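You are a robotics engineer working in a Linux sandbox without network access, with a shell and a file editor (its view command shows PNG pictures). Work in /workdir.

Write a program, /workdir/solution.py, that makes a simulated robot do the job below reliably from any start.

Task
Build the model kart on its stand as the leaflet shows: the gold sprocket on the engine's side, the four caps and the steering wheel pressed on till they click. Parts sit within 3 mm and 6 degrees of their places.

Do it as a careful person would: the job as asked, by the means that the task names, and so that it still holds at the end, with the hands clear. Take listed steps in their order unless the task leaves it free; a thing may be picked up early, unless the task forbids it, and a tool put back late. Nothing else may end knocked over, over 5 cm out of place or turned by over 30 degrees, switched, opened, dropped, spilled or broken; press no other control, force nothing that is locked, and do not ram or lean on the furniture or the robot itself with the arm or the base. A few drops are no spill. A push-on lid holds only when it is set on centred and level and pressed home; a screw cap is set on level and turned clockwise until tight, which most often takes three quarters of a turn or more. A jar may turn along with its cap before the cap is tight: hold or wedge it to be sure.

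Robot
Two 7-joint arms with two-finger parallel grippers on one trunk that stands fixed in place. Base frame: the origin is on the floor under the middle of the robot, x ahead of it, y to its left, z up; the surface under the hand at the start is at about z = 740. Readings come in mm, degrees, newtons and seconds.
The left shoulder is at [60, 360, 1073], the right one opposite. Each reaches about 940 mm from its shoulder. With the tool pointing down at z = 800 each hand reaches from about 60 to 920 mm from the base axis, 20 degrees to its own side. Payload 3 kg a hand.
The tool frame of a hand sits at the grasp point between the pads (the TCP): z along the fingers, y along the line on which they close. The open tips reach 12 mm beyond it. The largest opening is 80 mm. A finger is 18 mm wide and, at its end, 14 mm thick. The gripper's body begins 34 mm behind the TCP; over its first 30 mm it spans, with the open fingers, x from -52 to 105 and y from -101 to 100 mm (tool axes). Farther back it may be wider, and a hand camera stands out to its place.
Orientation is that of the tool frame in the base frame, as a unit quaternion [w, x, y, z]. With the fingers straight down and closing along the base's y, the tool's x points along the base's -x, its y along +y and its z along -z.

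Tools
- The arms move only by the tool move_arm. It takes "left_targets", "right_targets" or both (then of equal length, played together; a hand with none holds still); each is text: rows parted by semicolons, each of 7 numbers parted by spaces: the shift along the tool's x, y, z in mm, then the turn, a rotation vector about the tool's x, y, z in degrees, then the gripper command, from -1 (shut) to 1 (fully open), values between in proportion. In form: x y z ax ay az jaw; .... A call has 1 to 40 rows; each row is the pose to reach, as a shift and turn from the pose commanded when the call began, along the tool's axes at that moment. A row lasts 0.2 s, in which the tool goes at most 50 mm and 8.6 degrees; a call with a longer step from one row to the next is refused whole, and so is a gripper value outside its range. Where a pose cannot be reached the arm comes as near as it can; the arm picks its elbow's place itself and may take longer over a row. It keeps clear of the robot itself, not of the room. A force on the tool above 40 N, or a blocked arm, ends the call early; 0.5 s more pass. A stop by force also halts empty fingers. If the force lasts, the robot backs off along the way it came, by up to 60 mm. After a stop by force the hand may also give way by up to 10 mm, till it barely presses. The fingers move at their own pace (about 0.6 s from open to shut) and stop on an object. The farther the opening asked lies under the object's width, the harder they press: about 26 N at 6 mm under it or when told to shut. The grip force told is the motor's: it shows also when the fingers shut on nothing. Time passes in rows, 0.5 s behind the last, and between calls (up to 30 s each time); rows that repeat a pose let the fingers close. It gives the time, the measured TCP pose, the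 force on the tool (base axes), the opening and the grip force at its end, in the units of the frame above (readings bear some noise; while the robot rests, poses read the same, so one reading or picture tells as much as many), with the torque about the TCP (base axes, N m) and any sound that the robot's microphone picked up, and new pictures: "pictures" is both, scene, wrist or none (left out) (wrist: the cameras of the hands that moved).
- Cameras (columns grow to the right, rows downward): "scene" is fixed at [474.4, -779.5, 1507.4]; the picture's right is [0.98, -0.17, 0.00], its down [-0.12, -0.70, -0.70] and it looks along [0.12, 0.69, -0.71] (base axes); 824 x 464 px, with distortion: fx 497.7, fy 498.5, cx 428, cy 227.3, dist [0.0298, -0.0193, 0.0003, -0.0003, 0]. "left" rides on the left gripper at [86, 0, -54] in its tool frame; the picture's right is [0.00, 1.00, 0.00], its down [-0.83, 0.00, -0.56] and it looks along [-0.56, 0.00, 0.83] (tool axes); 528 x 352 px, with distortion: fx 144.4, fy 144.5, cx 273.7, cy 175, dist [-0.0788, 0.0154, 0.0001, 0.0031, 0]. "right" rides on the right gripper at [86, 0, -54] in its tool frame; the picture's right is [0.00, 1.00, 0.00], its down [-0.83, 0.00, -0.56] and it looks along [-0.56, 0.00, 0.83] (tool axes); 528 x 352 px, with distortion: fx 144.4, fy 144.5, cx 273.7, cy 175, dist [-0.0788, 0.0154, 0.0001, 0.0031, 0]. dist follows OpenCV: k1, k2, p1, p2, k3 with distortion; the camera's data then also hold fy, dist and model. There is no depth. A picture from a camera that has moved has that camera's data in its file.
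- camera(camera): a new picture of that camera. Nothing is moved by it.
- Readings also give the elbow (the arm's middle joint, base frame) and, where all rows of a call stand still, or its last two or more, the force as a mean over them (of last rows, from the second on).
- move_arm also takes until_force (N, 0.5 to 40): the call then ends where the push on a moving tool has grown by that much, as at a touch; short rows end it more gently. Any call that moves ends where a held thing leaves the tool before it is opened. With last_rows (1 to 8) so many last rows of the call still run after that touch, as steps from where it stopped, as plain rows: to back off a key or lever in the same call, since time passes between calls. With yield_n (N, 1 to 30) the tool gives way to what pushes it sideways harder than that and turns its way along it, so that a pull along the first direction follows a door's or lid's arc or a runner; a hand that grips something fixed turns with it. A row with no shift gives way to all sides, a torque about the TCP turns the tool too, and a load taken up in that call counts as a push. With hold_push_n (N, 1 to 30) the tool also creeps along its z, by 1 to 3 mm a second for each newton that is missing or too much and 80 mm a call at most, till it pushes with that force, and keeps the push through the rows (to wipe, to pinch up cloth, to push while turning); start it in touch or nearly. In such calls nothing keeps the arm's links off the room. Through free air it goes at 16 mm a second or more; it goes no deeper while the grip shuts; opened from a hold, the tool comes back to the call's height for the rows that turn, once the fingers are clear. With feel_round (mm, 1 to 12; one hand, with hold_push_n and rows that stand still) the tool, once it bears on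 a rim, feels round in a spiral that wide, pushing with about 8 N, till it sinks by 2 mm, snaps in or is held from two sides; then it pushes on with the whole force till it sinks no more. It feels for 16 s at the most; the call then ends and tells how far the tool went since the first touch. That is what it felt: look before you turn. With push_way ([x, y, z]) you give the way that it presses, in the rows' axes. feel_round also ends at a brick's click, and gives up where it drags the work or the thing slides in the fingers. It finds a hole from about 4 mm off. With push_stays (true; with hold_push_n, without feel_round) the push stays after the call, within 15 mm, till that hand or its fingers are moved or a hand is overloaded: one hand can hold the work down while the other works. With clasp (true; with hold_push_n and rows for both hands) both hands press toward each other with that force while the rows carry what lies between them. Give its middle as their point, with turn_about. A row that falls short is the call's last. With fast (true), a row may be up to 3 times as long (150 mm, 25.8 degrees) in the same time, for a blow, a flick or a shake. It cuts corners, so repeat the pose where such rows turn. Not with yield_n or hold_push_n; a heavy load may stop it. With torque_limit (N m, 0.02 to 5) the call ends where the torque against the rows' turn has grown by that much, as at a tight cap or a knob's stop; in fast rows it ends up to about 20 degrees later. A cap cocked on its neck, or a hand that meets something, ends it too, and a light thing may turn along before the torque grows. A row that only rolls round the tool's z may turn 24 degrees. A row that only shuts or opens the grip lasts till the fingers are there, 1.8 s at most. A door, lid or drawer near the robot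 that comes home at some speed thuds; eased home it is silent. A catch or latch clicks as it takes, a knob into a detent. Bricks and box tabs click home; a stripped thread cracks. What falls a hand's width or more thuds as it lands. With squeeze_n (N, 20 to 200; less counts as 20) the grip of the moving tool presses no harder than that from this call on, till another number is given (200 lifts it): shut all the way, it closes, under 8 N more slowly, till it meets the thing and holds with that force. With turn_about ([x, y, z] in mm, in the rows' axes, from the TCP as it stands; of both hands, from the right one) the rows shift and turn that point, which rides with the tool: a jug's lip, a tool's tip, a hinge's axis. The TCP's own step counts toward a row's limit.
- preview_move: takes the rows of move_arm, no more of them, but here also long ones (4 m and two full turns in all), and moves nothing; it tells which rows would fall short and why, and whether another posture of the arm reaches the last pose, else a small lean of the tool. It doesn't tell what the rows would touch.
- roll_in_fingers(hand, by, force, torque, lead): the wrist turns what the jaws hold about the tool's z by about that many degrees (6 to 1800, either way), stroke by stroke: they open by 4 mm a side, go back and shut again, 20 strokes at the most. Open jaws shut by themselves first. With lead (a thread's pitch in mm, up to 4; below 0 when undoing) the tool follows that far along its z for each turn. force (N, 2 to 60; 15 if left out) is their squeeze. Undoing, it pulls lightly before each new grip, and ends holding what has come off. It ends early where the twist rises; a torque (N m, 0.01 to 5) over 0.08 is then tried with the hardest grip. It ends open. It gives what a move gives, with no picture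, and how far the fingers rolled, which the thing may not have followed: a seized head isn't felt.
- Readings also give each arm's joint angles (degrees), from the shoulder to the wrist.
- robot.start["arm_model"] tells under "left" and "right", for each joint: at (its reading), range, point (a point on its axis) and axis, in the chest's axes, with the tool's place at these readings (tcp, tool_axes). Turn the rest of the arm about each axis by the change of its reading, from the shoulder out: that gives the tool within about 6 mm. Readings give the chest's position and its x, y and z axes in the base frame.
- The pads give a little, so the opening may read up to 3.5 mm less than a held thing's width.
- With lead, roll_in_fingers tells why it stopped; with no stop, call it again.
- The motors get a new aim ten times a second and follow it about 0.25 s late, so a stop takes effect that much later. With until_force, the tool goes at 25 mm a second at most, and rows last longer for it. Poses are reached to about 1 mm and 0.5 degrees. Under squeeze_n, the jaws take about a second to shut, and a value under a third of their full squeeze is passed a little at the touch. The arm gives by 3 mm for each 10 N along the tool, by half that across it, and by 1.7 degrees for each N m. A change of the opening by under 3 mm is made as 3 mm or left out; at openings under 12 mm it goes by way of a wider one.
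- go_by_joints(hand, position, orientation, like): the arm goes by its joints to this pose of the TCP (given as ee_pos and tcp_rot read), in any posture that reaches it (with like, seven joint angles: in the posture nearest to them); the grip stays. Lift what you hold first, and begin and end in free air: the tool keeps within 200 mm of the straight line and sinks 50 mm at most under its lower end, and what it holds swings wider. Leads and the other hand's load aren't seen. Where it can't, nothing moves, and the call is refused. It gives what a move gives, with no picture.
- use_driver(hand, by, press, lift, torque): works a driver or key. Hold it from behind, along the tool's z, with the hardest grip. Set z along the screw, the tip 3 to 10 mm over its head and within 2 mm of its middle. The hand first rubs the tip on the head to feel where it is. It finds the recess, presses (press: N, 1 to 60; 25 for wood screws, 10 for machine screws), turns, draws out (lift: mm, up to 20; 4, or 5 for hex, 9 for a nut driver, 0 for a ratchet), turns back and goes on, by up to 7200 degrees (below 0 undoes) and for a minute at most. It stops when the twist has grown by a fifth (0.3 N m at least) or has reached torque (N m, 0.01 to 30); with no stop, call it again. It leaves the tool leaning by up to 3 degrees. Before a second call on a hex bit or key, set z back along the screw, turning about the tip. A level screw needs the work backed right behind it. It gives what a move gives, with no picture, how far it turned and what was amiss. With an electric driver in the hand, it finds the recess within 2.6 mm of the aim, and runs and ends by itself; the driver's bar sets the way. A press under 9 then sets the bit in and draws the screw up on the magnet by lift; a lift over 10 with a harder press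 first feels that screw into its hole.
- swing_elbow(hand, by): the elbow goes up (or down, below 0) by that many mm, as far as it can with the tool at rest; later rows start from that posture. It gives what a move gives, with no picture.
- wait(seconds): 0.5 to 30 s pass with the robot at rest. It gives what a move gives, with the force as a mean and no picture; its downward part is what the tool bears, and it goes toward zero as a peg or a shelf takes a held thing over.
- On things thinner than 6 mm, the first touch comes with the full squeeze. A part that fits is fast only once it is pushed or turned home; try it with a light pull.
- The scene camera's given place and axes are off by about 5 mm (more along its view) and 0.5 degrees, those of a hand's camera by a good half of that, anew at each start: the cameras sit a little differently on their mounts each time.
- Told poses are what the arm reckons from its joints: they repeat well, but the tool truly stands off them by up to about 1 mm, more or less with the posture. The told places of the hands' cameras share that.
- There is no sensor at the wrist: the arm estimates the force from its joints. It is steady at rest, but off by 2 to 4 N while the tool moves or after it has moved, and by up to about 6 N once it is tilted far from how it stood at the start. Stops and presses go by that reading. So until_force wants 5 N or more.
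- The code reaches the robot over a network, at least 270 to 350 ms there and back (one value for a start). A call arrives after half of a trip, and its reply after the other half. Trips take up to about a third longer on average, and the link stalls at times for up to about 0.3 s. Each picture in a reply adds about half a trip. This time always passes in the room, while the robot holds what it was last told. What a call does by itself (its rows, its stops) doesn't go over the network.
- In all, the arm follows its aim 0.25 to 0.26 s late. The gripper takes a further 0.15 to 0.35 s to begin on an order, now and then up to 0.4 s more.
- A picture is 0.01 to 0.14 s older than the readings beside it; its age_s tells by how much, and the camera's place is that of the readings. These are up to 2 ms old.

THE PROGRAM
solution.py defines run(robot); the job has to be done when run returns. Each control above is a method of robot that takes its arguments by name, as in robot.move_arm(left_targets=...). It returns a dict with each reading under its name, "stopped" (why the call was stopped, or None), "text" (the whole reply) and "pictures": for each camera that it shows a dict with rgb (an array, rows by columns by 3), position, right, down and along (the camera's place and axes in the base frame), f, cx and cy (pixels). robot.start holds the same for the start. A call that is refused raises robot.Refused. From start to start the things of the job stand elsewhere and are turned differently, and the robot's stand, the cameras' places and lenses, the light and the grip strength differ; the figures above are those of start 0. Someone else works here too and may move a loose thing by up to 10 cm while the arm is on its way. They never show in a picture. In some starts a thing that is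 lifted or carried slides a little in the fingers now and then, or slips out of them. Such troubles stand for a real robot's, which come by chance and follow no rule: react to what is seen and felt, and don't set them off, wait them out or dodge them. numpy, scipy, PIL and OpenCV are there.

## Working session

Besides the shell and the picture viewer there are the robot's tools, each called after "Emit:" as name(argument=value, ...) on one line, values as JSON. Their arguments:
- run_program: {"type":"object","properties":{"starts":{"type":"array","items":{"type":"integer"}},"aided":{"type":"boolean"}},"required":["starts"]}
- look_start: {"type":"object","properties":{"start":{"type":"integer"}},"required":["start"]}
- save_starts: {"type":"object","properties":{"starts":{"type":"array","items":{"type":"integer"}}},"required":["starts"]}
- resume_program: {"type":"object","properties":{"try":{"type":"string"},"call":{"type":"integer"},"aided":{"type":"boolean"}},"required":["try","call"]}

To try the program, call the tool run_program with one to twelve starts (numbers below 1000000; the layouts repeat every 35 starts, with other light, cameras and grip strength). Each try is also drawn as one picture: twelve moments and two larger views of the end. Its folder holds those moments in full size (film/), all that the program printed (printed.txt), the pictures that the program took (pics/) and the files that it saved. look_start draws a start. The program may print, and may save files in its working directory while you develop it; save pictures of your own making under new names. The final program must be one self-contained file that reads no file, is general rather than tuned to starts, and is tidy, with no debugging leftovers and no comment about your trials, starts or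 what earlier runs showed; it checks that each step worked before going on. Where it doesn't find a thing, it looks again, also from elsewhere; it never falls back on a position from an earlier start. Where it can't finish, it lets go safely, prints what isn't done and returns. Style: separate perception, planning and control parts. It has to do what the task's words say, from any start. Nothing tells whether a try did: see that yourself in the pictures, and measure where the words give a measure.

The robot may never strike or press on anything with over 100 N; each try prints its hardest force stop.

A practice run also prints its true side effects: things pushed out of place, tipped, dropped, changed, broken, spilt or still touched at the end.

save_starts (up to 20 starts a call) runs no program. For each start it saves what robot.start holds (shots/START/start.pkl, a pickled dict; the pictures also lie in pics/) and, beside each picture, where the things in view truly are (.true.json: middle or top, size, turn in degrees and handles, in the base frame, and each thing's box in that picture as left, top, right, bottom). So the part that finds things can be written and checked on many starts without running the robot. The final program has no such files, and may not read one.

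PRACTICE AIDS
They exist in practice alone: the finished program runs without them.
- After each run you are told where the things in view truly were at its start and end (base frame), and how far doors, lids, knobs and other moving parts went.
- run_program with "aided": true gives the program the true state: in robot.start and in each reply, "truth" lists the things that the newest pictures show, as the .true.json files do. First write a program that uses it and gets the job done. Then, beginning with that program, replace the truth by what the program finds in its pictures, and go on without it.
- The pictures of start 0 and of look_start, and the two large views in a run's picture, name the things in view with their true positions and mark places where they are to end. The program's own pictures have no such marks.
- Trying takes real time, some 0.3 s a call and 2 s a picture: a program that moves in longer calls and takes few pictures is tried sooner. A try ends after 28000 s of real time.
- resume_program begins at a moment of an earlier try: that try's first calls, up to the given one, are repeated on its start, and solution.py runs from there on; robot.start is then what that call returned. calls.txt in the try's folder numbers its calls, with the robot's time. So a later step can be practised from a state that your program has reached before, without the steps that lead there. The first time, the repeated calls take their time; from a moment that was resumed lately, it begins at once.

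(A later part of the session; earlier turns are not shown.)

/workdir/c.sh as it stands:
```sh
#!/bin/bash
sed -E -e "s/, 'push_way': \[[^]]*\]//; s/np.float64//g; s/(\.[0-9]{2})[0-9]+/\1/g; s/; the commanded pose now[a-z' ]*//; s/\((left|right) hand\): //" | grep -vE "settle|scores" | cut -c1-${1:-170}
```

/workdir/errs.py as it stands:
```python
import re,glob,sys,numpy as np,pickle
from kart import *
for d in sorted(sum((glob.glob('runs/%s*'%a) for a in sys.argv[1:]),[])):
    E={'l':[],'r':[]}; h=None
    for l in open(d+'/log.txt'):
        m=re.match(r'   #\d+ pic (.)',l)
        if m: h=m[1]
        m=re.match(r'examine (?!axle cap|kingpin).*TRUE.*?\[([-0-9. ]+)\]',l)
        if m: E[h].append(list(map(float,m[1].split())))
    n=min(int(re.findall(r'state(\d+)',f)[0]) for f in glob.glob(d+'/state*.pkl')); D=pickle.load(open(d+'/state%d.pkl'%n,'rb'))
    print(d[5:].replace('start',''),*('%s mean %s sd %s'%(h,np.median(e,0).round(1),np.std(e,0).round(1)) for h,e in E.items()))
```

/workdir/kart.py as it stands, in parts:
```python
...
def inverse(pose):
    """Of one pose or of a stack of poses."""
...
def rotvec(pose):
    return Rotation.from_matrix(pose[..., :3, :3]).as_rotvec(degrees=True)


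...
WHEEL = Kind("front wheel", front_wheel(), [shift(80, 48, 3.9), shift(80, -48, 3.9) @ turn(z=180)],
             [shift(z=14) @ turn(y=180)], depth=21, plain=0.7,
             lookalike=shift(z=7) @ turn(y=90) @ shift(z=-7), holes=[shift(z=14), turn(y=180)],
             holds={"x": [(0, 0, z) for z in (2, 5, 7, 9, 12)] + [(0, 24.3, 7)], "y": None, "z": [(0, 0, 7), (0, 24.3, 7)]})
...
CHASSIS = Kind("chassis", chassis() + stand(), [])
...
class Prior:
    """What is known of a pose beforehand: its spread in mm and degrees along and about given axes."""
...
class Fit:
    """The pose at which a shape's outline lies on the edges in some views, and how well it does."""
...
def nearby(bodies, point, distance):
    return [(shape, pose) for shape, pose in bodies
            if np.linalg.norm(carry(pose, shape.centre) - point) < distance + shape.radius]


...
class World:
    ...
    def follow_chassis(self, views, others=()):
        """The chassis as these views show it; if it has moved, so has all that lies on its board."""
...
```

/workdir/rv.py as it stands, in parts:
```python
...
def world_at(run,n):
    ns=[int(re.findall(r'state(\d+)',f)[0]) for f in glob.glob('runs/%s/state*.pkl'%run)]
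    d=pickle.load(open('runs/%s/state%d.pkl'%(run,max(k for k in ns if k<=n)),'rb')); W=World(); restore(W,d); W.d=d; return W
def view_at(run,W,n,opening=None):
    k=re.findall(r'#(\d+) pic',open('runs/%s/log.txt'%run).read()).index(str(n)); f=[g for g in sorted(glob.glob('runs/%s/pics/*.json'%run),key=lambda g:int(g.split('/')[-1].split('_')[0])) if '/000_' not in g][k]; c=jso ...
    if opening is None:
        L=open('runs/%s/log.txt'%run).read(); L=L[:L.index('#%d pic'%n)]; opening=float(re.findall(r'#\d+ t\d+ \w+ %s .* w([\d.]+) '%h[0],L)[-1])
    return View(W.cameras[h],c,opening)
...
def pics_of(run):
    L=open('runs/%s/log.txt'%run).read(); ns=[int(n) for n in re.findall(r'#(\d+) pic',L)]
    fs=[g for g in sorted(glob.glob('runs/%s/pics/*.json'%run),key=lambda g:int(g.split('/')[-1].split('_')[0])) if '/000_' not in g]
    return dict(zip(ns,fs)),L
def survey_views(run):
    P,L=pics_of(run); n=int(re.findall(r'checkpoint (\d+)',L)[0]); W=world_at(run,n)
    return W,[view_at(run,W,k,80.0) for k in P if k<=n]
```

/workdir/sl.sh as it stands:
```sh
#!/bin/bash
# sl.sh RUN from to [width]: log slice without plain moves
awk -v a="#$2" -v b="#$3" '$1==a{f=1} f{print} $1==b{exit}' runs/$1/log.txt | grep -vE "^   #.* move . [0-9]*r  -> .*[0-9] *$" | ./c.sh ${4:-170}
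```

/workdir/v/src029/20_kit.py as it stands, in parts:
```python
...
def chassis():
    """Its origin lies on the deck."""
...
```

Emit:
run_program(starts=[141,142,143,144,145,146,147,148,149], aided=true)

```text
start 141: the program ran to its end; ended at 1093 s after 565 calls; force stops 0; side effects: none; picture: runs/030_start141/film.png
truly, at the start (base frame, mm): kart rear axle middle [693.0, 285.0, 770.0], turned -90.0 degrees; kart front wheel middle [750.0, -135.0, 769.0], turned -90.0 degrees; side pod middle [465.0, 245.0, 753.0], turned -82.0 degrees; kart front wheel middle [663.0, -135.0, 769.0], turned -90.0 degrees; side pod middle [505.0, -8.0, 761.0], turned -90.0 degrees; kart seat middle [761.0, 377.0, 779.0], turned -90.0 degrees; kart engine middle [687.0, 397.0, 772.0], turned 100.0 degrees; kart radiator middle [571.0, 386.0, 775.0], turned 18.0 degrees; kart silencer middle [530.0, 530.0, 748.0], turned -123.0 degrees; steering column middle [653.0, -247.0, 776.0], turned -114.0 degrees; kart fuel tank middle [757.0, -193.0, 766.0], turned -96.0 degrees; number panel middle [614.0, -192.0, 777.0], turned 147.0 degrees; nose cone middle [754.0, -284.0, 761.0], turned -104.0 degrees; kart rear bumper middle [671.0, 522.0, 760.0], turned 58.0 degrees; axle cap middle [486.0, 385.0, 756.0], turned 30.0 degrees; kingpin cap middle [758.0, -13.0, 756.0], turned -43.0 degrees
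truly, at the end (base frame, mm): kart rear axle middle [644.0, 165.0, 781.0], turned -90.0 degrees; kart front wheel middle [707.0, 4.0, 779.0], turned -90.0 degrees; side pod middle [572.0, 87.0, 779.0], turned 90.0 degrees; kart front wheel middle [584.0, 4.0, 779.0], turned 90.0 degrees; side pod middle [719.0, 87.0, 779.0], turned -90.0 degrees; kart seat middle [645.0, 120.0, 797.0], turned -90.0 degrees; kart engine middle [605.0, 118.0, 790.0], turned -91.0 degrees; kart radiator middle [686.0, 118.0, 793.0], turned -90.0 degrees; kart silencer middle [645.0, 194.0, 784.0], turned 90.0 degrees; steering column middle [645.0, 64.0, 794.0], turned -90.0 degrees; kart fuel tank middle [646.0, 30.0, 784.0], turned -90.0 degrees; number panel middle [646.0, -3.0, 795.0], turned -90.0 degrees; nose cone middle [646.0, -41.0, 779.0], turned -90.0 degrees; kart rear bumper middle [645.0, 217.0, 782.0], turned -90.0 degrees; axle cap middle [599.0, 165.0, 792.0], turned -91.0 degrees; kingpin cap middle [694.0, 4.0, 793.0], turned -74.0 degrees
The kart is built.

start 142: the program ran to its end; ended at 1124 s after 559 calls; force stops 0; side effects: none; picture: runs/030_start142/film.png
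truly, at the start (base frame, mm): kart rear axle middle [743.0, 235.0, 770.0], turned -90.0 degrees; kart front wheel middle [801.0, -143.0, 768.0], turned 14.0 degrees; side pod middle [516.0, 330.0, 753.0], turned -95.0 degrees; kart front wheel middle [743.0, -180.0, 768.0], turned 2.0 degrees; side pod middle [556.0, -58.0, 761.0], turned -90.0 degrees; kart seat middle [893.0, 304.0, 770.0], turned -168.0 degrees; kart engine middle [720.0, 323.0, 772.0], turned 12.0 degrees; kart radiator middle [812.0, 368.0, 775.0], turned -91.0 degrees; kart silencer middle [690.0, 480.0, 748.0], turned -104.0 degrees; steering column middle [700.0, -248.0, 776.0], turned -26.0 degrees; kart fuel tank middle [792.0, -285.0, 766.0], turned -137.0 degrees; number panel middle [820.0, -57.0, 777.0], turned 75.0 degrees; nose cone middle [683.0, -403.0, 758.0], turned 57.0 degrees; kart rear bumper middle [569.0, 459.0, 763.0], turned 7.0 degrees; axle cap middle [515.0, 166.0, 747.0], turned -132.0 degrees; kingpin cap middle [652.0, -307.0, 756.0], turned -147.0 degrees
truly, at the end (base frame, mm): kart rear axle middle [695.0, 115.0, 781.0], turned -89.0 degrees; kart front wheel middle [634.0, -46.0, 779.0], turned 90.0 degrees; side pod middle [622.0, 37.0, 779.0], turned 90.0 degrees; kart front wheel middle [757.0, -46.0, 779.0], turned -90.0 degrees; side pod middle [769.0, 38.0, 779.0], turned -90.0 degrees; kart seat middle [695.0, 71.0, 797.0], turned -90.0 degrees; kart engine middle [655.0, 69.0, 790.0], turned -90.0 degrees; kart radiator middle [736.0, 69.0, 793.0], turned -90.0 degrees; kart silencer middle [695.0, 145.0, 784.0], turned 90.0 degrees; steering column middle [696.0, 14.0, 794.0], turned -90.0 degrees; kart fuel tank middle [696.0, -19.0, 784.0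], turned -89.0 degrees; number panel middle [696.0, -52.0, 795.0], turned -90.0 degrees; nose cone middle [695.0, -90.0, 779.0], turned -90.0 degrees; kart rear bumper middle [694.0, 169.0, 782.0], turned -90.0 degrees; axle cap middle [649.0, 115.0, 792.0], turned -90.0 degrees; kingpin cap middle [648.0, -46.0, 793.0], turned -163.0 degrees
The kart is built.

start 143: the program ran to its end; ended at 962 s after 496 calls; force stops 0; side effects: none; picture: runs/030_start143/film.png
truly, at the start (base frame, mm): kart rear axle middle [643.0, 185.0, 770.0], turned -90.0 degrees; kart front wheel middle [691.0, -338.0, 768.0], turned -10.0 degrees; side pod middle [456.0, 68.0, 761.0], turned -90.0 degrees; kart front wheel middle [716.0, -140.0, 768.0], turned 170.0 degrees; side pod middle [455.0, -108.0, 761.0], turned -90.0 degrees; kart seat middle [727.0, 119.0, 779.0], turned 168.0 degrees; kart engine middle [604.0, 316.0, 772.0], turned -12.0 degrees; kart radiator middle [460.0, 298.0, 775.0], turned -56.0 degrees; kart silencer middle [527.0, 415.0, 756.0], turned -86.0 degrees; steering column middle [628.0, -327.0, 776.0], turned 100.0 degrees; kart fuel tank middle [737.0, -303.0, 766.0], turned -91.0 degrees; number panel middle [661.0, -200.0, 777.0], turned 139.0 degrees; nose cone middle [521.0, -433.0, 761.0], turned 165.0 degrees; kart rear bumper middle [645.0, 365.0, 764.0], turned -90.0 degrees; axle cap middle [517.0, 257.0, 756.0], turned -119.0 degrees; kingpin cap middle [611.0, -220.0, 756.0], turned 150.0 degrees
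truly, at the end (base frame, mm): kart rear axle middle [596.0, 64.0, 781.0], turned -90.0 degrees; kart front wheel middle [657.0, -97.0, 779.0], turned -90.0 degrees; side pod middle [522.0, -14.0, 779.0], turned 90.0 degrees; kart front wheel middle [534.0, -97.0, 779.0], turned 90.0 degrees; side pod middle [669.0, -13.0, 779.0], turned -90.0 degrees; kart seat middle [595.0, 19.0, 797.0], turned -90.0 degrees; kart engine middle [555.0, 18.0, 790.0], turned -91.0 degrees; kart radiator middle [636.0, 18.0, 793.0], turned 90.0 degrees; kart silencer middle [595.0, 93.0, 784.0], turned -90.0 degrees; steering column middle [595.0, -37.0, 794.0], turned -90.0 degrees; kart fuel tank middle [595.0, -70.0, 784.0], turned -90.0 degrees; number panel middle [595.0, -103.0, 795.0], turned -91.0 degrees; nose cone middle [595.0, -141.0, 779.0], turned -90.0 degrees; kart rear bumper middle [595.0, 117.0, 782.0], turned -90.0 degrees; axle cap middle [641.0, 64.0, 792.0], turned -90.0 degrees; kingpin cap middle [547.0, -97.0, 793.0], turned -60.0 degrees
The kart is built.

start 144: the program ran to its end; ended at 1402 s after 650 calls; force stops 0; side effects: none; picture: runs/030_start144/film.png
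truly, at the start (base frame, mm): kart rear axle middle [793.0, 135.0, 770.0], turned -90.0 degrees; kart front wheel middle [850.0, -285.0, 769.0], turned -90.0 degrees; side pod middle [548.0, -7.0, 753.0], turned 90.0 degrees; kart front wheel middle [847.0, -227.0, 768.0], turned -103.0 degrees; side pod middle [605.0, -158.0, 761.0], turned -90.0 degrees; kart seat middle [932.0, 210.0, 773.0], turned -104.0 degrees; kart engine middle [829.0, 259.0, 772.0], turned 162.0 degrees; kart radiator middle [787.0, 386.0, 753.0], turned 173.0 degrees; kart silencer middle [733.0, 255.0, 766.0], turned -12.0 degrees; steering column middle [781.0, -336.0, 776.0], turned -70.0 degrees; kart fuel tank middle [884.0, -362.0, 766.0], turned 94.0 degrees; number panel middle [715.0, -333.0, 777.0], turned 86.0 degrees; nose cone middle [784.0, -520.0, 752.0], turned 61.0 degrees; kart rear bumper middle [795.0, 315.0, 764.0], turned -90.0 degrees; axle cap middle [583.0, 132.0, 756.0], turned 79.0 degrees; kingpin cap middle [807.0, -277.0, 756.0], turned 102.0 degrees
truly, at the end (base frame, mm): kart rear axle middle [744.0, 15.0, 781.0], turned -90.0 degrees; kart front wheel middle [684.0, -147.0, 779.0], turned 90.0 degrees; side pod middle [672.0, -63.0, 779.0], turned 90.0 degrees; kart front wheel middle [807.0, -146.0, 779.0], turned -90.0 degrees; side pod middle [818.0, -63.0, 779.0], turned -90.0 degrees; kart seat middle [745.0, -30.0, 797.0], turned -89.0 degrees; kart engine middle [705.0, -32.0, 790.0], turned -90.0 degrees; kart radiator middle [786.0, -32.0, 793.0], turned -90.0 degrees; kart silencer middle [745.0, 44.0, 784.0], turned -89.0 degrees; steering column middle [745.0, -86.0, 794.0], turned -90.0 degrees; kart fuel tank middle [745.0, -119.0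, 784.0], turned 91.0 degrees; number panel middle [746.0, -152.0, 795.0], turned -90.0 degrees; nose cone middle [746.0, -191.0, 779.0], turned -90.0 degrees; kart rear bumper middle [744.0, 68.0, 782.0], turned -90.0 degrees; axle cap middle [791.0, 15.0, 792.0], turned -90.0 degrees; kingpin cap middle [794.0, -146.0, 793.0], turned -112.0 degrees
The kart is built.

start 145: the program ran to its end; ended at 1124 s after 567 calls; force stops 0; side effects: none; picture: runs/030_start145/film.png
truly, at the start (base frame, mm): kart rear axle middle [693.0, 135.0, 770.0], turned -90.0 degrees; kart front wheel middle [740.0, -249.0, 768.0], turned -111.0 degrees; side pod middle [506.0, 18.0, 761.0], turned -90.0 degrees; kart front wheel middle [663.0, -285.0, 769.0], turned -90.0 degrees; side pod middle [775.0, -157.0, 761.0], turned 106.0 degrees; kart seat middle [761.0, 227.0, 779.0], turned -90.0 degrees; kart engine middle [705.0, 203.0, 772.0], turned 73.0 degrees; kart radiator middle [825.0, 271.0, 765.0], turned -4.0 degrees; kart silencer middle [580.0, 208.0, 766.0], turned -32.0 degrees; steering column middle [700.0, -418.0, 776.0], turned 36.0 degrees; kart fuel tank middle [761.0, -365.0, 766.0], turned -90.0 degrees; number panel middle [599.0, -395.0, 777.0], turned -2.0 degrees; nose cone middle [711.0, -525.0, 752.0], turned -117.0 degrees; kart rear bumper middle [641.0, 332.0, 764.0], turned 69.0 degrees; axle cap middle [468.0, 120.0, 752.0], turned 161.0 degrees; kingpin cap middle [635.0, -332.0, 756.0], turned 62.0 degrees
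truly, at the end (base frame, mm): kart rear axle middle [644.0, 14.0, 781.0], turned -90.0 degrees; kart front wheel middle [707.0, -146.0, 779.0], turned -90.0 degrees; side pod middle [571.0, -64.0, 779.0], turned 90.0 degrees; kart front wheel middle [584.0, -147.0, 779.0], turned 91.0 degrees; side pod middle [719.0, -63.0, 779.0], turned -90.0 degrees; kart seat middle [645.0, -31.0, 797.0], turned -90.0 degrees; kart engine middle [605.0, -32.0, 790.0], turned -90.0 degrees; kart radiator middle [686.0, -32.0, 793.0], turned 90.0 degrees; kart silencer middle [645.0, 44.0, 784.0], turned 90.0 degrees; steering column middle [645.0, -87.0, 794.0], turned -90.0 degrees; kart fuel tank middle [645.0, -120.0, 784.0], turned -90.0 degrees; number panel middle [646.0, -153.0, 795.0], turned -90.0 degrees; nose cone middle [646.0, -191.0, 779.0], turned -90.0 degrees; kart rear bumper middle [644.0, 67.0, 782.0], turned -90.0 degrees; axle cap middle [599.0, 14.0, 792.0], turned 90.0 degrees; kingpin cap middle [693.0, -146.0, 793.0], turned -114.0 degrees
The kart is built.

start 146: the program ran to its end; ended at 1399 s after 737 calls; force stops 0; side effects: none; picture: runs/030_start146/film.png
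truly, at the start (base frame, mm): kart rear axle middle [693.0, 185.0, 770.0], turned -90.0 degrees; kart front wheel middle [788.0, -201.0, 768.0], turned 144.0 degrees; side pod middle [506.0, 68.0, 761.0], turned -90.0 degrees; kart front wheel middle [705.0, -272.0, 768.0], turned 13.0 degrees; side pod middle [506.0, -108.0, 761.0], turned -90.0 degrees; kart seat middle [794.0, 274.0, 779.0], turned 96.0 degrees; kart engine middle [643.0, 258.0, 772.0], turned 92.0 degrees; kart radiator middle [761.0, 452.0, 747.0], turned -63.0 degrees; kart silencer middle [447.0, 387.0, 748.0], turned 153.0 degrees; steering column middle [706.0, -350.0, 776.0], turned 126.0 degrees; kart fuel tank middle [665.0, -172.0, 766.0], turned -61.0 degrees; number panel middle [609.0, -280.0, 777.0], turned 166.0 degrees; nose cone middle [713.0, -458.0, 758.0], turned -26.0 degrees; kart rear bumper middle [619.0, 416.0, 760.0], turned 59.0 degrees; axle cap middle [476.0, 313.0, 755.0], turned 151.0 degrees; kingpin cap middle [584.0, -345.0, 756.0], turned 36.0 degrees
truly, at the end (base frame, mm): kart rear axle middle [645.0, 65.0, 781.0], turned -90.0 degrees; kart front wheel middle [707.0, -96.0, 779.0], turned -90.0 degrees; side pod middle [572.0, -13.0, 779.0], turned 90.0 degrees; kart front wheel middle [584.0, -95.0, 779.0], turned 90.0 degrees; side pod middle [719.0, -13.0, 779.0], turned -90.0 degrees; kart seat middle [646.0, 21.0, 797.0], turned -90.0 degrees; kart engine middle [606.0, 20.0, 790.0], turned -89.0 degrees; kart radiator middle [687.0, 18.0, 793.0], turned -90.0 degrees; kart silencer middle [645.0, 94.0, 784.0], turned -90.0 degrees; steering column middle [646.0, -36.0, 794.0], turned -90.0 degrees; kart fuel tank middle [646.0, -69.0, 784.0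], turned -90.0 degrees; number panel middle [645.0, -103.0, 795.0], turned -90.0 degrees; nose cone middle [646.0, -141.0, 779.0], turned -90.0 degrees; kart rear bumper middle [646.0, 118.0, 782.0], turned -90.0 degrees; axle cap middle [600.0, 65.0, 792.0], turned -90.0 degrees; kingpin cap middle [597.0, -96.0, 793.0], turned -175.0 degrees
The kart is built.

start 147: the program ran to its end; ended at 1004 s after 518 calls; force stops 0; side effects: none; picture: runs/030_start147/film.png
truly, at the start (base frame, mm): kart rear axle middle [693.0, 185.0, 770.0], turned -90.0 degrees; kart front wheel middle [775.0, -265.0, 768.0], turned -145.0 degrees; side pod middle [464.0, 215.0, 753.0], turned -82.0 degrees; kart front wheel middle [689.0, -250.0, 768.0], turned -158.0 degrees; side pod middle [505.0, -108.0, 761.0], turned -90.0 degrees; kart seat middle [838.0, 288.0, 769.0], turned 25.0 degrees; kart engine middle [662.0, 325.0, 772.0], turned -160.0 degrees; kart radiator middle [770.0, 397.0, 775.0], turned 175.0 degrees; kart silencer middle [666.0, 417.0, 756.0], turned 126.0 degrees; steering column middle [691.0, -348.0, 776.0], turned -161.0 degrees; kart fuel tank middle [615.0, -341.0, 766.0], turned 121.0 degrees; number panel middle [608.0, -284.0, 777.0], turned -23.0 degrees; nose cone middle [628.0, -464.0, 757.0], turned 14.0 degrees; kart rear bumper middle [595.0, 352.0, 764.0], turned -2.0 degrees; axle cap middle [483.0, 394.0, 756.0], turned -18.0 degrees; kingpin cap middle [733.0, -139.0, 756.0], turned -121.0 degrees
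truly, at the end (base frame, mm): kart rear axle middle [644.0, 65.0, 781.0], turned -90.0 degrees; kart front wheel middle [584.0, -97.0, 779.0], turned 90.0 degrees; side pod middle [572.0, -14.0, 779.0], turned 90.0 degrees; kart front wheel middle [707.0, -97.0, 779.0], turned -91.0 degrees; side pod middle [718.0, -14.0, 779.0], turned -90.0 degrees; kart seat middle [645.0, 19.0, 797.0], turned -89.0 degrees; kart engine middle [605.0, 18.0, 790.0], turned -89.0 degrees; kart radiator middle [686.0, 17.0, 793.0], turned 90.0 degrees; kart silencer middle [645.0, 93.0, 784.0], turned 90.0 degrees; steering column middle [645.0, -37.0, 794.0], turned -90.0 degrees; kart fuel tank middle [645.0, -70.0, 784.0], turned -90.0 degrees; number panel middle [646.0, -103.0, 795.0], turned -89.0 degrees; nose cone middle [646.0, -141.0, 779.0], turned -90.0 degrees; kart rear bumper middle [645.0, 118.0, 782.0], turned 90.0 degrees; axle cap middle [691.0, 65.0, 792.0], turned 91.0 degrees; kingpin cap middle [598.0, -97.0, 793.0], turned 151.0 degrees
The kart is built.

start 148: the program ran to its end; ended at 1318 s after 632 calls; force stops 0; side effects: none; picture: runs/030_start148/film.png
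truly, at the start (base frame, mm): kart rear axle middle [793.0, 85.0, 770.0], turned -90.0 degrees; kart front wheel middle [850.0, -335.0, 769.0], turned -90.0 degrees; side pod middle [567.0, 131.0, 753.0], turned -98.0 degrees; kart front wheel middle [874.0, -262.0, 768.0], turned -122.0 degrees; side pod middle [605.0, -208.0, 761.0], turned -90.0 degrees; kart seat middle [861.0, 177.0, 779.0], turned -90.0 degrees; kart engine middle [771.0, 149.0, 772.0], turned 86.0 degrees; kart radiator middle [655.0, 331.0, 747.0], turned -100.0 degrees; kart silencer middle [690.0, 203.0, 766.0], turned 141.0 degrees; steering column middle [817.0, -410.0, 776.0], turned 60.0 degrees; kart fuel tank middle [869.0, -399.0, 766.0], turned 171.0 degrees; number panel middle [733.0, -419.0, 777.0], turned -29.0 degrees; nose cone middle [722.0, -555.0, 759.0], turned 29.0 degrees; kart rear bumper middle [768.0, 297.0, 764.0], turned 73.0 degrees; axle cap middle [563.0, -174.0, 747.0], turned -93.0 degrees; kingpin cap middle [808.0, -268.0, 756.0], turned -49.0 degrees
truly, at the end (base frame, mm): kart rear axle middle [746.0, -35.0, 781.0], turned -90.0 degrees; kart front wheel middle [807.0, -197.0, 779.0], turned -90.0 degrees; side pod middle [672.0, -114.0, 779.0], turned 90.0 degrees; kart front wheel middle [684.0, -196.0, 779.0], turned 86.0 degrees; side pod middle [819.0, -113.0, 779.0], turned -90.0 degrees; kart seat middle [746.0, -81.0, 797.0], turned -91.0 degrees; kart engine middle [706.0, -81.0, 790.0], turned -91.0 degrees; kart radiator middle [787.0, -83.0, 793.0], turned 90.0 degrees; kart silencer middle [746.0, -7.0, 784.0], turned 90.0 degrees; steering column middle [746.0, -137.0, 794.0], turned -90.0 degrees; kart fuel tank middle [746.0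, -170.0, 784.0], turned 90.0 degrees; number panel middle [745.0, -203.0, 795.0], turned -90.0 degrees; nose cone middle [746.0, -241.0, 779.0], turned -90.0 degrees; kart rear bumper middle [746.0, 17.0, 782.0], turned -90.0 degrees; axle cap middle [792.0, -36.0, 792.0], turned 90.0 degrees; kingpin cap middle [794.0, -197.0, 793.0], turned 173.0 degrees
The kart is built.

start 149: the program ran to its end; ended at 1052 s after 548 calls; force stops 0; side effects: none; picture: runs/030_start149/film.png
truly, at the start (base frame, mm): kart rear axle middle [593.0, 85.0, 770.0], turned -90.0 degrees; kart front wheel middle [650.0, -335.0, 769.0], turned -90.0 degrees; side pod middle [405.0, -32.0, 761.0], turned -90.0 degrees; kart front wheel middle [563.0, -335.0, 769.0], turned -90.0 degrees; side pod middle [405.0, -208.0, 761.0], turned -90.0 degrees; kart seat middle [691.0, 20.0, 779.0], turned 157.0 degrees; kart engine middle [551.0, 199.0, 772.0], turned -69.0 degrees; kart radiator middle [392.0, 162.0, 775.0], turned -4.0 degrees; kart silencer middle [509.0, 176.0, 766.0], turned 0.0 degrees; steering column middle [593.0, -449.0, 776.0], turned 95.0 degrees; kart fuel tank middle [646.0, -417.0, 766.0], turned 52.0 degrees; number panel middle [495.0, -452.0, 777.0], turned 178.0 degrees; nose cone middle [540.0, -564.0, 752.0], turned -96.0 degrees; kart rear bumper middle [553.0, 257.0, 764.0], turned -91.0 degrees; axle cap middle [362.0, -117.0, 747.0], turned -57.0 degrees; kingpin cap middle [643.0, -253.0, 756.0], turned -74.0 degrees
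truly, at the end (base frame, mm): kart rear axle middle [545.0, -35.0, 781.0], turned -90.0 degrees; kart front wheel middle [483.0, -196.0, 779.0], turned 90.0 degrees; side pod middle [471.0, -113.0, 779.0], turned 90.0 degrees; kart front wheel middle [606.0, -196.0, 779.0], turned -90.0 degrees; side pod middle [618.0, -113.0, 779.0], turned -90.0 degrees; kart seat middle [544.0, -80.0, 797.0], turned -90.0 degrees; kart engine middle [505.0, -81.0, 790.0], turned -90.0 degrees; kart radiator middle [585.0, -82.0, 793.0], turned 90.0 degrees; kart silencer middle [544.0, -6.0, 784.0], turned -90.0 degrees; steering column middle [545.0, -137.0, 794.0], turned -90.0 degrees; kart fuel tank middle [545.0, -169.0, 784.0], turned 90.0 degrees; number panel middle [545.0, -203.0, 795.0], turned -91.0 degrees; nose cone middle [544.0, -241.0, 779.0], turned -90.0 degrees; kart rear bumper middle [545.0, 18.0, 782.0], turned 90.0 degrees; axle cap middle [591.0, -35.0, 792.0], turned -90.0 degrees; kingpin cap middle [593.0, -196.0, 793.0], turned -42.0 degrees
The kart is built.
```

```bash
cd /workdir && export OMP_NUM_THREADS=1 OPENBLAS_NUM_THREADS=1; cat ev.sh; cat endpics.py; ./ev.sh 030 130 14 | grep -vE "elbow|fueltank inspect|missing \[\]|make way\? [a-z ]*[0-4]\.[0-9]$"; python errs.py 030; python endpics.py 030
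```

```text
#!/bin/bash
# ./ev.sh RUNPREFIX : events of interest
for d in runs/$1*; do
  echo "== $d snaps $(grep -c "snap'" $d/log.txt) plans $(grep -c '^plan' $d/log.txt) $(grep '^END' $d/log.txt)"
  awk '/^   #/{n=$1} /^=====/{k=$2$3} /^(SLIP|fell|hindered|make room|make way|elbow|pick failed|go failed|replanning|hand over|Traceback|plan .* None$|examine .* None$)|inspect.* False|40 N|thud|blocked|pop|missing \[./{print n,k,$0} /^plan [a-z ]* \(.[a-z]*., False/{print n,k,"regrasp",$0}' $d/log.txt | sed -E 's/ survey .* missing/ missing/; s/regrasp plan [a-z ]*\(.([lr])[a-z]*., False, ([TF])[a-z]*, ([0-9.]*).*/regrasp \1 \2 \3/; s/ at [-0-9. ]*yaw.*//; s/ +#[0-9]+ t[0-9]+ move//; s/->.*(40 N|thud|blocked).*/\1/' | ./c.sh ${2:-100} | head -${3:-14}
done
# python endpics.py PREFIX : last close views of the kart of each run, warped
from rv import *
import sys
ims=[]
for d in sorted(glob.glob('runs/%s*'%sys.argv[1])):
    run=d[5:]; P,L=pics_of(run); W=world_at(run,10**6); ns=sorted(P)[-4:]
    V=[view_at(run,W,n,80.0) for n in ns]; c=carry(W.chassis,[0,0,15]); v=min(V,key=lambda v:np.linalg.norm(v.eye[:2]-carry(W.chassis,[-60,0,0])[:2]))
    ims.append(overlay(v,[],carry(W.chassis,[-50,0,20]),110,400,text=run))
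save(ims,'a.png',5 if len(ims)>4 else 4)
== runs/030_start141 snaps 5 plans 20 END real 1214 cpu 89
#140 frontwheel make way? kingpin cap None
#346 silencer examine silencer None
#525 sidepod l 29r  thud
#525 sidepod SLIP
#525 sidepod fell
== runs/030_start142 snaps 5 plans 23 END real 1201 cpu 93
#114 axlecap regrasp l F 3.9
#411 nosecone inspect nose cone 1 [-0.2 -0.1 -0.6 | -0.2 -7.4 -0.1] 1.43 False
#447 rearbumper SLIP
#447 rearbumper fell
#485 sidepod SLIP
#485 sidepod fell
#500 sidepod SLIP
#500 sidepod fell
== runs/030_start143 snaps 5 plans 19 END real 1058 cpu 84
== runs/030_start144 snaps 5 plans 25 END real 1465 cpu 117
#170 frontwheel SLIP
#170 frontwheel fell
#180 frontwheel regrasp r F 4.3
#210 frontwheel SLIP
#294 seat regrasp l F 10.0
#342 radiator regrasp l F 3.7
== runs/030_start145 snaps 5 plans 22 END real 1187 cpu 106
#118 axlecap regrasp r F 2.4
#347 silencer SLIP
#347 silencer fell
#354 silencer examine silencer None
#434 nosecone regrasp r F 7.8
#441 nosecone SLIP
#442 nosecone SLIP
#442 nosecone fell
== runs/030_start146 snaps 5 plans 22 END real 1425 cpu 125
#66  missing ['axle cap']
#252 axlecap regrasp l F 3.0
#451 radiator regrasp l F 4.7
#679 rearbumper inspect rear bumper 1 [-1.0 -0.0 -3.3 | 3.3 -2.6 0.1] 1.23 False
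== runs/030_start147 snaps 5 plans 20 END real 1143 cpu 84
#118 axlecap regrasp l F 3.0
== runs/030_start148 snaps 5 plans 24 END real 1430 cpu 116
#157 frontwheel examine front wheel None
#240 seat SLIP
#280 radiator regrasp l F 7.3
#333 engine SLIP
#475 nosecone SLIP
#475 nosecone fell
#485 nosecone regrasp r T 6.7
#498 nosecone hand over True 32.5 32.30 [0.5 -0.1 0.5 | -0.1 0.3 0.2]
== runs/030_start149 snaps 5 plans 21 END real 1146 cpu 100
#113 axlecap regrasp l F 2.3
#415 nosecone regrasp r F 7.3
030_141 l mean [-0.8  0.8  1.5] sd [0.4 0.4 1.1] r mean [1.  0.9 1.4] sd [0.3 0.3 0.5]
030_142 l mean [0.4 0.7 0.4] sd [0.3 0.4 1. ] r mean [ 0.3 -1.9  0.4] sd [0.3 0.2 0.6]
030_143 l mean [ 0.1 -0.6  0.5] sd [0.2 0.2 1.3] r mean [-0.8  0.5  1.2] sd [0.3 0.4 0.5]
030_144 l mean [0.7 1.2 0.5] sd [0.3 0.9 1. ] r mean [ 0.  -1.7  0. ] sd [0.5 0.7 1. ]
030_145 l mean [0.5 0.  0.4] sd [0.4 0.4 1.5] r mean [-0.6  0.   1. ] sd [0.5 0.7 1. ]
030_146 l mean [0.8 0.6 0.8] sd [0.4 0.7 1.1] r mean [-0.2 -1.2  1.2] sd [0.4 0.3 0.4]
030_147 l mean [ 0.  -0.4  0.9] sd [0.2 0.3 1.1] r mean [-0.6  0.7  1.2] sd [0.4 0.3 0.5]
030_148 l mean [-0.1  0.6 -0.2] sd [0.4 1.  1.8] r mean [-0.2 -0.7 -1.5] sd [0.3 1.3 1.3]
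030_149 l mean [0.7 0.4 0.2] sd [0.2 0.6 1.7] r mean [-0.6 -0.6  0.5] sd [0.3 1.  1.6]
```

View /workdir/v/a.png

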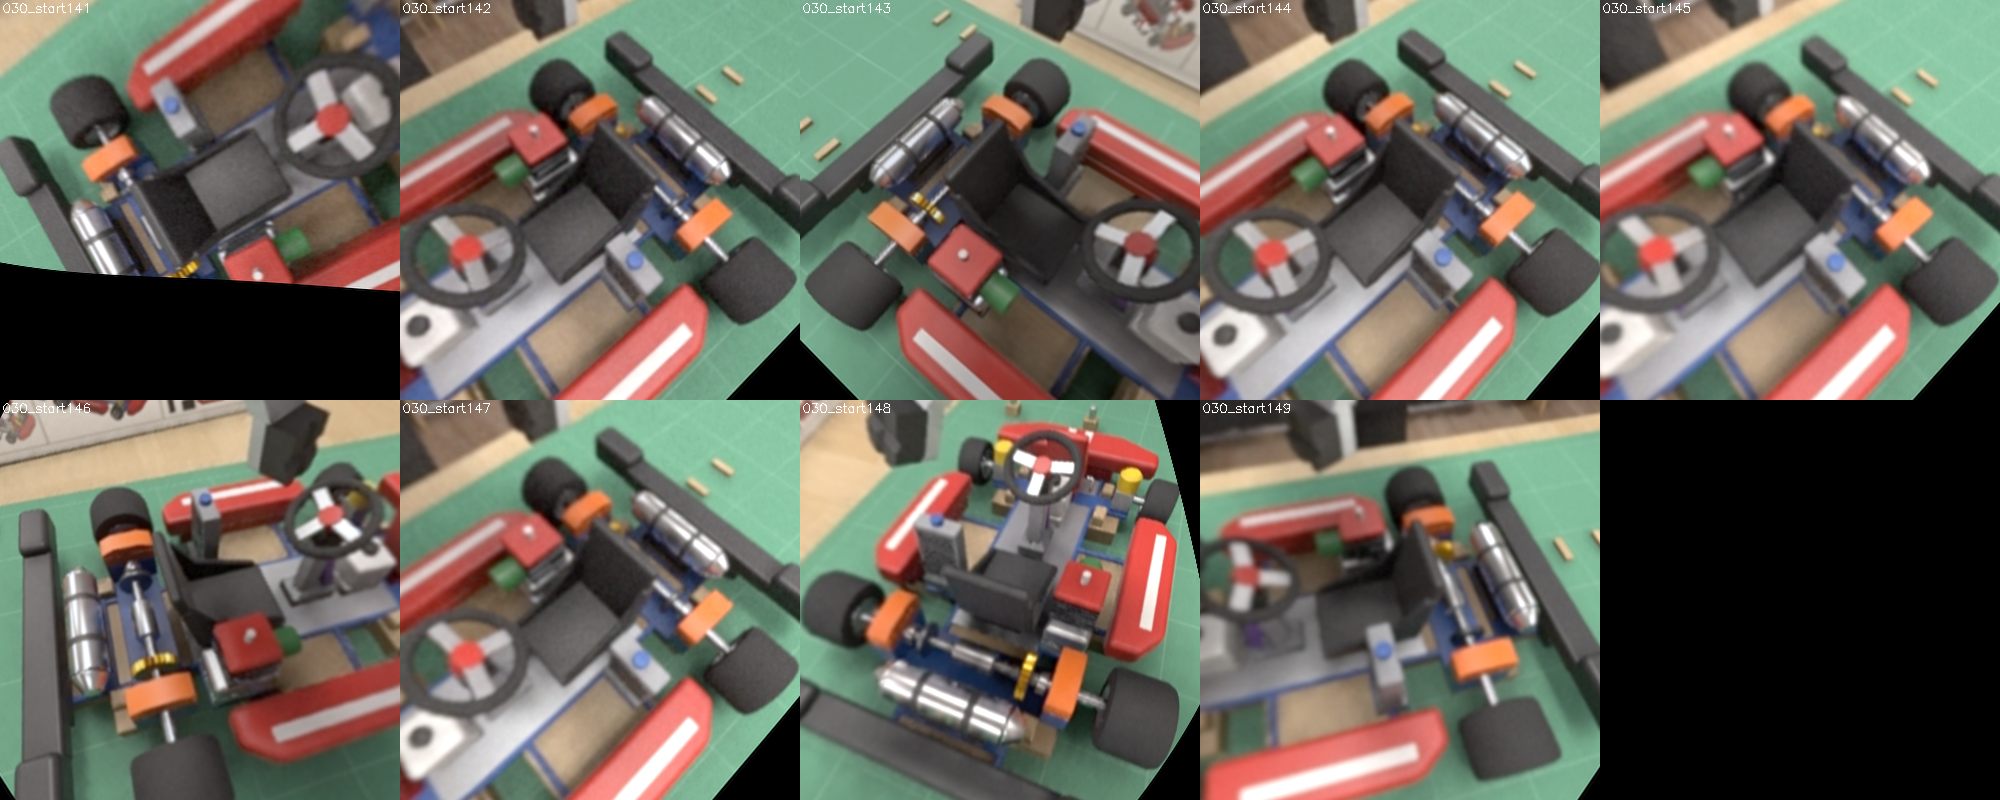

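```bash
cd /workdir && grep -nE "^(inspect|aim|down|in hand|plan|=====|examine)" runs/030_start148/log.txt | awk -F: '$1>255 && $1<430' | cut -c1-170 | head -50; grep -hoE "TRUE wheel \[[^]]*\] yaw -?[0-9.]*" runs/030_start148/log.txt | tail -8; grep -h "^inspect front wheel" runs/02[89]*/log.txt runs/030*/log.txt | grep -oE "TRUE wheel \[[^]]*\] yaw -?[0-9.]*" | awk '{print $NF}' | sort -n | uniq -c | tr -s ' \n' ' '
```

```text
259:in hand [-0.1 0.0 0.1 | 0.1 -0.1 0.1] 0.97 at 806.8 -195.8 805.5 yaw 90 tilt 179 TRUE wheel [-0.8 -1.2 -1.5] yaw -90.0 tilt 1
261:aim [-0.7 -0.6 -25.4 | -0.5 0.1 0.3]
264:down [-0.7  0.1 -0.2]
269:inspect front wheel 1 [0.1 -0.1 -0.5 | 3.7 -0.3 0.2] 1.07 True at 806.7 -195.0 779.5 yaw 90 tilt 176 TRUE wheel [ 0.3 -1.  -1.5] yaw -90.0 tilt 4
271:===== front wheel
279:examine front wheel None
286:examine front wheel (1.34, array([59.7, 82.1]), 'at 863.2 -202.0 769.5 yaw 158 tilt 25 TRUE wheel [-0.2 -1.  -1.5] yaw 158.0 tilt 25')
294:examine front wheel (1.4, array([0.2, 4.6]), 'at 863.2 -201.8 769.5 yaw 159 tilt 20 TRUE wheel [-0.2 -1.2 -1.5] yaw 158.0 tilt 25')
301:examine front wheel (1.26, array([0.1, 2.3]), 'at 863.2 -201.8 769.4 yaw 159 tilt 23 TRUE wheel [-0.2 -1.2 -1.4] yaw 158.0 tilt 25')
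302:plan front wheel ('right', True, False, 1.2, 41.20068709694169, 55.20068709694169, 52.20068709694169, '[858.3 -200.2 776.4 | 174.7 -32.3 23.8]', '[-2.1 13.6 -1.4 | 0.
315:in hand [-0.5 -0.1 0.1 | -0.2 -0.4 -0.5] 1.16 at 863.1 -201.7 808.5 yaw -21 tilt 157 TRUE wheel [-0.1 -1.3 -1.5] yaw 158.0 tilt 25
319:in hand [-0.3 0.1 0.1 | 0.3 0.4 -0.1] 1.15 at 683.3 -195.0 823.2 yaw -89 tilt 180 TRUE wheel [-0.3 -2.  -1.2] yaw 90.0 tilt 2
323:in hand [-0.2 0.1 -0.1 | 0.2 1.5 -0.1] 1.19 at 683.6 -195.6 804.7 yaw -90 tilt 179 TRUE wheel [-0.6 -1.4 -0.7] yaw 90.0 tilt 2
325:aim [1.1 0.5 -25.3 | -0.0 1.5 -0.2]
328:down [0.1 0.2 0.7]
333:inspect front wheel 1 [-0.3 0.3 -0.8 | 3.4 -0.8 -1.0] 1.22 True at 684.3 -194.1 779.4 yaw -89 tilt 176 TRUE wheel [-0.3 -1.9 -1.4] yaw 90.0 tilt 4
335:===== kingpin cap
342:examine kingpin cap (1.7, array([0.7, 0.8]), 'at 808.2 -266.9 757.7 yaw -76 tilt 0 TRUE n cap [-0.2 -1.1 -1.7] yaw -49.0 tilt 0')
343:plan kingpin cap ('right', True, False, 1.9, 15.071053345753171, 29.07105334575317, 26.07105334575317, '[808.2 -266.9 766.9 | -70.0 -165.8 -0.0]', '[0.0 0.0 15.4 | 12
356:in hand [-0.0 0.0 -0.4 | -0.0 -0.2 0.0] 1.26 at 808.0 -267.0 798.0 yaw -136 tilt 0 TRUE n cap [ 0. -1. -1.] yaw -50.0 tilt 0
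360:in hand [0.1 0.0 -0.1 | 0.0 -0.1 0.0] 0.99 at 793.1 -195.3 825.5 yaw 89 tilt 0 TRUE n cap [ 0.9 -0.7 -1.5] yaw 175.0 tilt 0
364:in hand [0.1 0.0 0.1 | -0.0 -0.3 -0.0] 0.89 at 793.4 -195.4 804.2 yaw 90 tilt 0 TRUE n cap [ 0.6 -1.6 -1.2] yaw 176.0 tilt 0
366:aim [-0.8 0.1 10.6 | 0.6 0.1 0.4]
369:down [ 0.1 -0.2  1.5]
375:===== kingpin cap
382:examine kingpin cap (1.58, array([0.3, 0.7]), 'at 767.2 -282.4 757.7 yaw 179 tilt 0')
383:plan kingpin cap ('right', True, False, 1.9, 15.071053345753171, 29.07105334575317, 26.07105334575317, '[767.2 -282.4 767.0 | -67.8 166.8 0.0]', '[0.0 0.0 15.4 | 127.
397:in hand [-0.0 -0.0 -0.4 | 0.0 -0.2 -0.0] 0.55 at 766.7 -282.5 798.1 yaw -46 tilt 1
401:in hand [0.2 -0.0 0.1 | 0.0 -0.3 -0.0] 1.15 at 697.1 -195.7 826.9 yaw 90 tilt 1
405:in hand [0.3 -0.0 -0.1 | 0.0 -0.3 -0.0] 1.14 at 697.6 -194.8 804.0 yaw 90 tilt 0
407:aim [0.7 -0.0 11.2 | 0.0 -0.1 0.2]
410:down [0.  0.5 2.3]
416:===== seat
424:examine seat (1.39, array([0.7, 0.8]), 'at 861.4 175.6 779.2 yaw -89 tilt 0 TRUE  seat [-0.4  1.4 -0.2] yaw -90.0 tilt 0')
425:plan seat ('left', True, False, 2.4, 5.998825951988692, 19.998825951988692, 16.998825951988692, '[855.6 204.1 813.8 | -1.0 172.5 0.1]', '[-32.9 -5.4 63.3 | -123.4 123
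TRUE wheel [-0.2 -1.  -1.5] yaw 158.0
TRUE wheel [-0.2 -1.2 -1.5] yaw 158.0
TRUE wheel [-0.2 -1.2 -1.4] yaw 158.0
TRUE wheel [-0.1 -1.2 -1.4] yaw 158.0
TRUE wheel [-0.1 -1.3 -1.5] yaw 158.0
TRUE wheel [-0.3 -2.  -1.2] yaw 90.0
TRUE wheel [-0.6 -1.4 -0.7] yaw 90.0
TRUE wheel [-0.3 -1.9 -1.4] yaw 90.0
 26 -90.0 1 -89.0 27 90.0 
```

```bash
cd /workdir && export OMP_NUM_THREADS=1 OPENBLAS_NUM_THREADS=1; grep -n "def chassis" -A42 src/20_kit.py | grep -n -i -E "80|king" ; cat > wy.py <<'EOF'
from rv import *
import sys
run=sys.argv[1]; P,L=pics_of(run); out=[]
for n in P:
    if n<int(sys.argv[2]): continue
    W=world_at(run,n); v=view_at(run,W,n); place=WHEEL.places[int(sys.argv[3])]; g=W.chassis@place
    if np.linalg.norm(v.eye-g[:3,3])>200: continue
    o=nearby([(k.shape,W.chassis@p) for k,p in W.fitted if p is not place]+[(CHASSIS.shape,W.chassis)],g[:3,3],100)
    f=Fit(WHEEL.shape,Prior(g,(.7,.7,1,2,2,5)),[v],o,point=np.zeros(3),most=400)
    if f.length>80: out.append('#%d %.1f(%.2f)'%(n,rotvec(inverse(g)@f.pose)[2],f.agreement))
print(*out)
EOF
python wy.py 030_start148 180 1; grep -nE "^== checkpoint|^=====" runs/030_start148/log.txt | cut -d: -f2 | cut -d' ' -f2,3 | tr '\n' ' ' | sed 's/checkpoint//g'
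```

```text
29:154-                      rod(STEEL, "z", [(17.4, 2.4), (21.5, 2.4), (25, 1.1)], (80, 48, 0), sides=12))]
#180 -2.0(0.14) #185 2.0(0.63) #187 -0.2(0.57) #208 -1.4(0.50) #212 1.9(0.69) #218 1.6(0.68) #220 0.6(0.60) #222 0.4(0.52) #264 -4.1(0.61) #266 -3.1(0.42) #271 -3.9(0.58) #310 -3.0(0.68) #312 -2.3(0.36) #319 -1.9(0.44) #358 -0.7(0.56) #360 -0.8(0.56) #365 -3.7(0.58) #379 -5.4(0.59) #381 -5.6(0.52) #383 -7.3(0.20) #389 -3.3(0.64) #449 -6.2(0.62) #451 -6.6(0.62) #453 -6.2(0.63) #549 -6.3(0.50) #551 -5.8(0.61) #556 -7.2(0.51) #582 -3.8(0.50) #584 -4.3(0.33) #589 -2.6(0.42) #591 -6.0(0.70) #600 -2.2(0.07) #615 -3.1(0.55) #617 -3.3(0.51) #622 -3.3(0.54) #625 -6.7(0.52) #629 1.7(0.24)
 66 rear axle  88 axle cap  110 axle cap  132 front wheel  153 front wheel  185 kingpin cap  206 kingpin cap  228 seat  271 radiator  319 engine  365 fuel tank  389 silencer  414 steering column  436 steering wheel  459 nose cone  535 number panel  556 rear bumper  577 side pod  600 side pod  622 
```

```bash
cd /workdir && sed -n 126,156p src/20_kit.py; ./sl.sh 030_start148 220 230 170; grep -hoE "front wheel middle \[[^]]*\], turned -?[0-9.]*" runs/0[123]*/*.txt 2>/dev/null | head -3; ls runs/030_start148 | grep -v state
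```

```text
def chassis():
    """Its origin lies on the deck."""
    pegs = [(-44, 0), (-18, 0), (13, 0), (27, 0), (46, 0), (60, 0), (81, 0), (95, 0),
            (-34, 34), (-34, 48), (-50, -40), (-30, -40)]
    paired = [(-134, 30), (-110, 12), (119, 24), (-33, 70), (27, 70)]
    return [box(BLUE, (-140.8, -127), 39.8, (-3.6, 0)),
            box(BLUE, (-117.7, -102.4), 29.6, (-3.6, 0)),
            box(BLUE, (-94.8, -67.2), 44, (-3.6, 0)),
            box(BLUE, (72.1, 87.9), 48, (-3.6, 0.1)),
            box(BLUE, (111.2, 126.8), 33.8, (-3.6, 0)),
            box(BLUE, (-42.8, -25.2), (26.7, 53.8), (-3.6, 0)),
            box(BLUE, (-57.8, -22.2), (-52.7, -26.7), (-3.6, 0)),
            box(GREY, (-59.7, 107.8), 26.7, (-0.8, 0)),
            *(peg(*place) for place in pegs),
            *mirrored("y", *(peg(*place) for place in paired),
                      rod(BLUE, "x", [(-130, 1.9), (120, 1.9)], (0, 28.1, -1.8), sides=12),
                      rod(BLUE, "x", [(-33, 2), (27, 2)], (0, 76, -1.8), sides=12),
                      rod(BLUE, "y", [(28, 2), (71, 2)], (-33, 0, -1.8), sides=12),
                      rod(BLUE, "y", [(28, 2), (71, 2)], (27, 0, -1.8), sides=12),
                      box(BLUE, (-38.8, -27.2), (63.2, 77.8), (-3.6, 0)),
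                      box(BLUE, (21.2, 32.8), (63.2, 77.8), (-3.6, 0)),
                      box(BLUE, (-95.9, -66.1), (40, 52), (-3, 10)),
                      prism(BLUE, "y", (40, 52), [(-95.9, 10), (-85, 10), (-85, 14.5), (-86.5, 17.2), (-95.9, 17.2)]),
                      prism(BLUE, "y", (40, 52), [(-66.1, 10), (-77, 10), (-77, 14.5), (-75.5, 17.2), (-66.1, 17.2)]),
                      rod(BLUE, "z", [(17, 2), (19.5, 2), (22.3, 1.1)], (-91, 46, 0), sides=12),
                      rod(BLUE, "z", [(17, 2), (19.5, 2), (22.3, 1.1)], (-71, 46, 0), sides=12),
                      box(BLUE, (72.8, 87.2), (41, 55), (-4, 3.9)),
                      box(STEEL, (77, 83), (45, 51), (3.9, 17.4)),
                      rod(STEEL, "z", [(17.4, 2.4), (21.5, 2.4), (25, 1.1)], (80, 48, 0), sides=12))]


   #220 pic r
in hand [0.2 -0.0 0.1 | 0.0 -0.3 -0.0] 1.15 at 697.1 -195.7 826.9 yaw 90 tilt 1
   #221 t454 move r 7r {'until_force': 10.5} -> [697.2, -195.4, 812.5] F[0.6, -0.8, 0.1] w14.0  
   #222 pic r
in hand [0.3 -0.0 -0.1 | 0.0 -0.3 -0.0] 1.14 at 697.6 -194.8 804.0 yaw 90 tilt 0
chassis [0.2 0.5 -0.2 | -0.0 -0.0 0.0] 0.65 3799
aim [0.7 -0.0 11.2 | 0.0 -0.1 0.2]
   #223 t455 move r 2r {'until_force': 7.0} -> [697.1, -196.4, 810.8] F[0.8, -0.5, 0.7] w14.0  
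   #224 t459 move r 17r {'until_force': 7.0} -> [697.8, -196.1, 803.7] F[-0.3, -1.2, -0.5] w14.0 row 13 TOUCH
down [0.  0.5 2.3]
   #225 t462 move r 12r {'hold_push_n': 20} -> [698.1, -196.0, 801.5] F[-6.1, -4.5, 18.8] w13.8  {'heard': 'snap'}
   #226 t464 move r 5r {'hold_push_n': 4} -> [698.1, -195.9, 801.6] F[-1.7, -2.6, 5.7] w13.8  
== checkpoint 228 fitted 7 real 541 cpu 44 MB 442
===== seat
calls.txt
film
film.png
log.txt
pics
printed.txt
solution.py
```

```bash
cd /workdir && export OMP_NUM_THREADS=1 OPENBLAS_NUM_THREADS=1; cat > wy2.py <<'EOF'
from rv import *
import sys
out=[]
for d in sorted(sum((glob.glob('runs/%s*'%a) for a in sys.argv[1:]),[])):
    run=d[5:]
    try: P,L=pics_of(run); W=world_at(run,10**6)
    except Exception: continue
    if len(W.fitted)<19: continue
    V=[view_at(run,W,n,80.0) for n in sorted(P)[-6:]]; r=[]
    C=W.follow_chassis(V)
    for place in WHEEL.places:
        g=C@place; o=nearby([(k.shape,C@p) for k,p in W.fitted if np.abs(p-place).sum()>1e-6]+[(CHASSIS.shape,C)],g[:3,3],100)
        f=Fit(WHEEL.shape,Prior(g,(1,1,1,2,2,5)),[v for v in V if np.linalg.norm(v.eye-g[:3,3])<230] or V,o,point=np.zeros(3),most=400); r.append(round(float(rotvec(inverse(g)@f.pose)[2]),1))
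    out.append('%s%s'%(run.split('start')[1],r))
print(*out)
EOF
python wy2.py 019 020 021 024 028 029 030
```

```text
35[-0.4, 0.6] 37[0.1, -1.1] 38[-0.5, 1.6] 42[-0.1, -0.2] 39[0.6, 0.1] 40[-1.5, 0.7] 44[-0.2, -1.8] 45[3.8, 0.4] 50[-0.4, 1.0] 56[-0.0, -0.3] 69[-0.5, 0.9] 36[-2.1, 0.3] 41[0.6, 0.5] 46[-0.1, -0.5] 47[-0.4, -0.1] 53[-0.6, -1.1] 57[0.7, -0.3] 78[1.0, -0.8] 83[0.2, 0.5] 84[-0.5, -0.1] 86[-0.4, 0.4] 87[-0.4, 0.1] 90[0.2, 0.2] 93[-0.0, 0.6] 94[4.9, -0.3] 100[-0.7, 1.9] 101[-0.5, 0.4] 102[-0.7, 0.2] 95[-1.1, -0.1] 96[1.5, 0.8] 98[-0.4, 0.8] 114[-0.1, -0.2] 115[0.8, -0.7] 124[-0.4, 0.3] 128[-0.3, -0.3] 129[1.0, -0.2] 131[-0.1, -0.0] 132[1.3, 2.6] 134[-1.1, -1.1] 138[1.4, -0.1] 141[0.2, -0.4] 142[-1.0, 0.4] 143[-0.5, 0.4] 144[-0.4, 1.3] 145[-0.2, 0.9] 146[-0.4, -0.8] 147[-0.9, 0.9] 148[0.1, -4.2] 149[0.5, 0.2]
```

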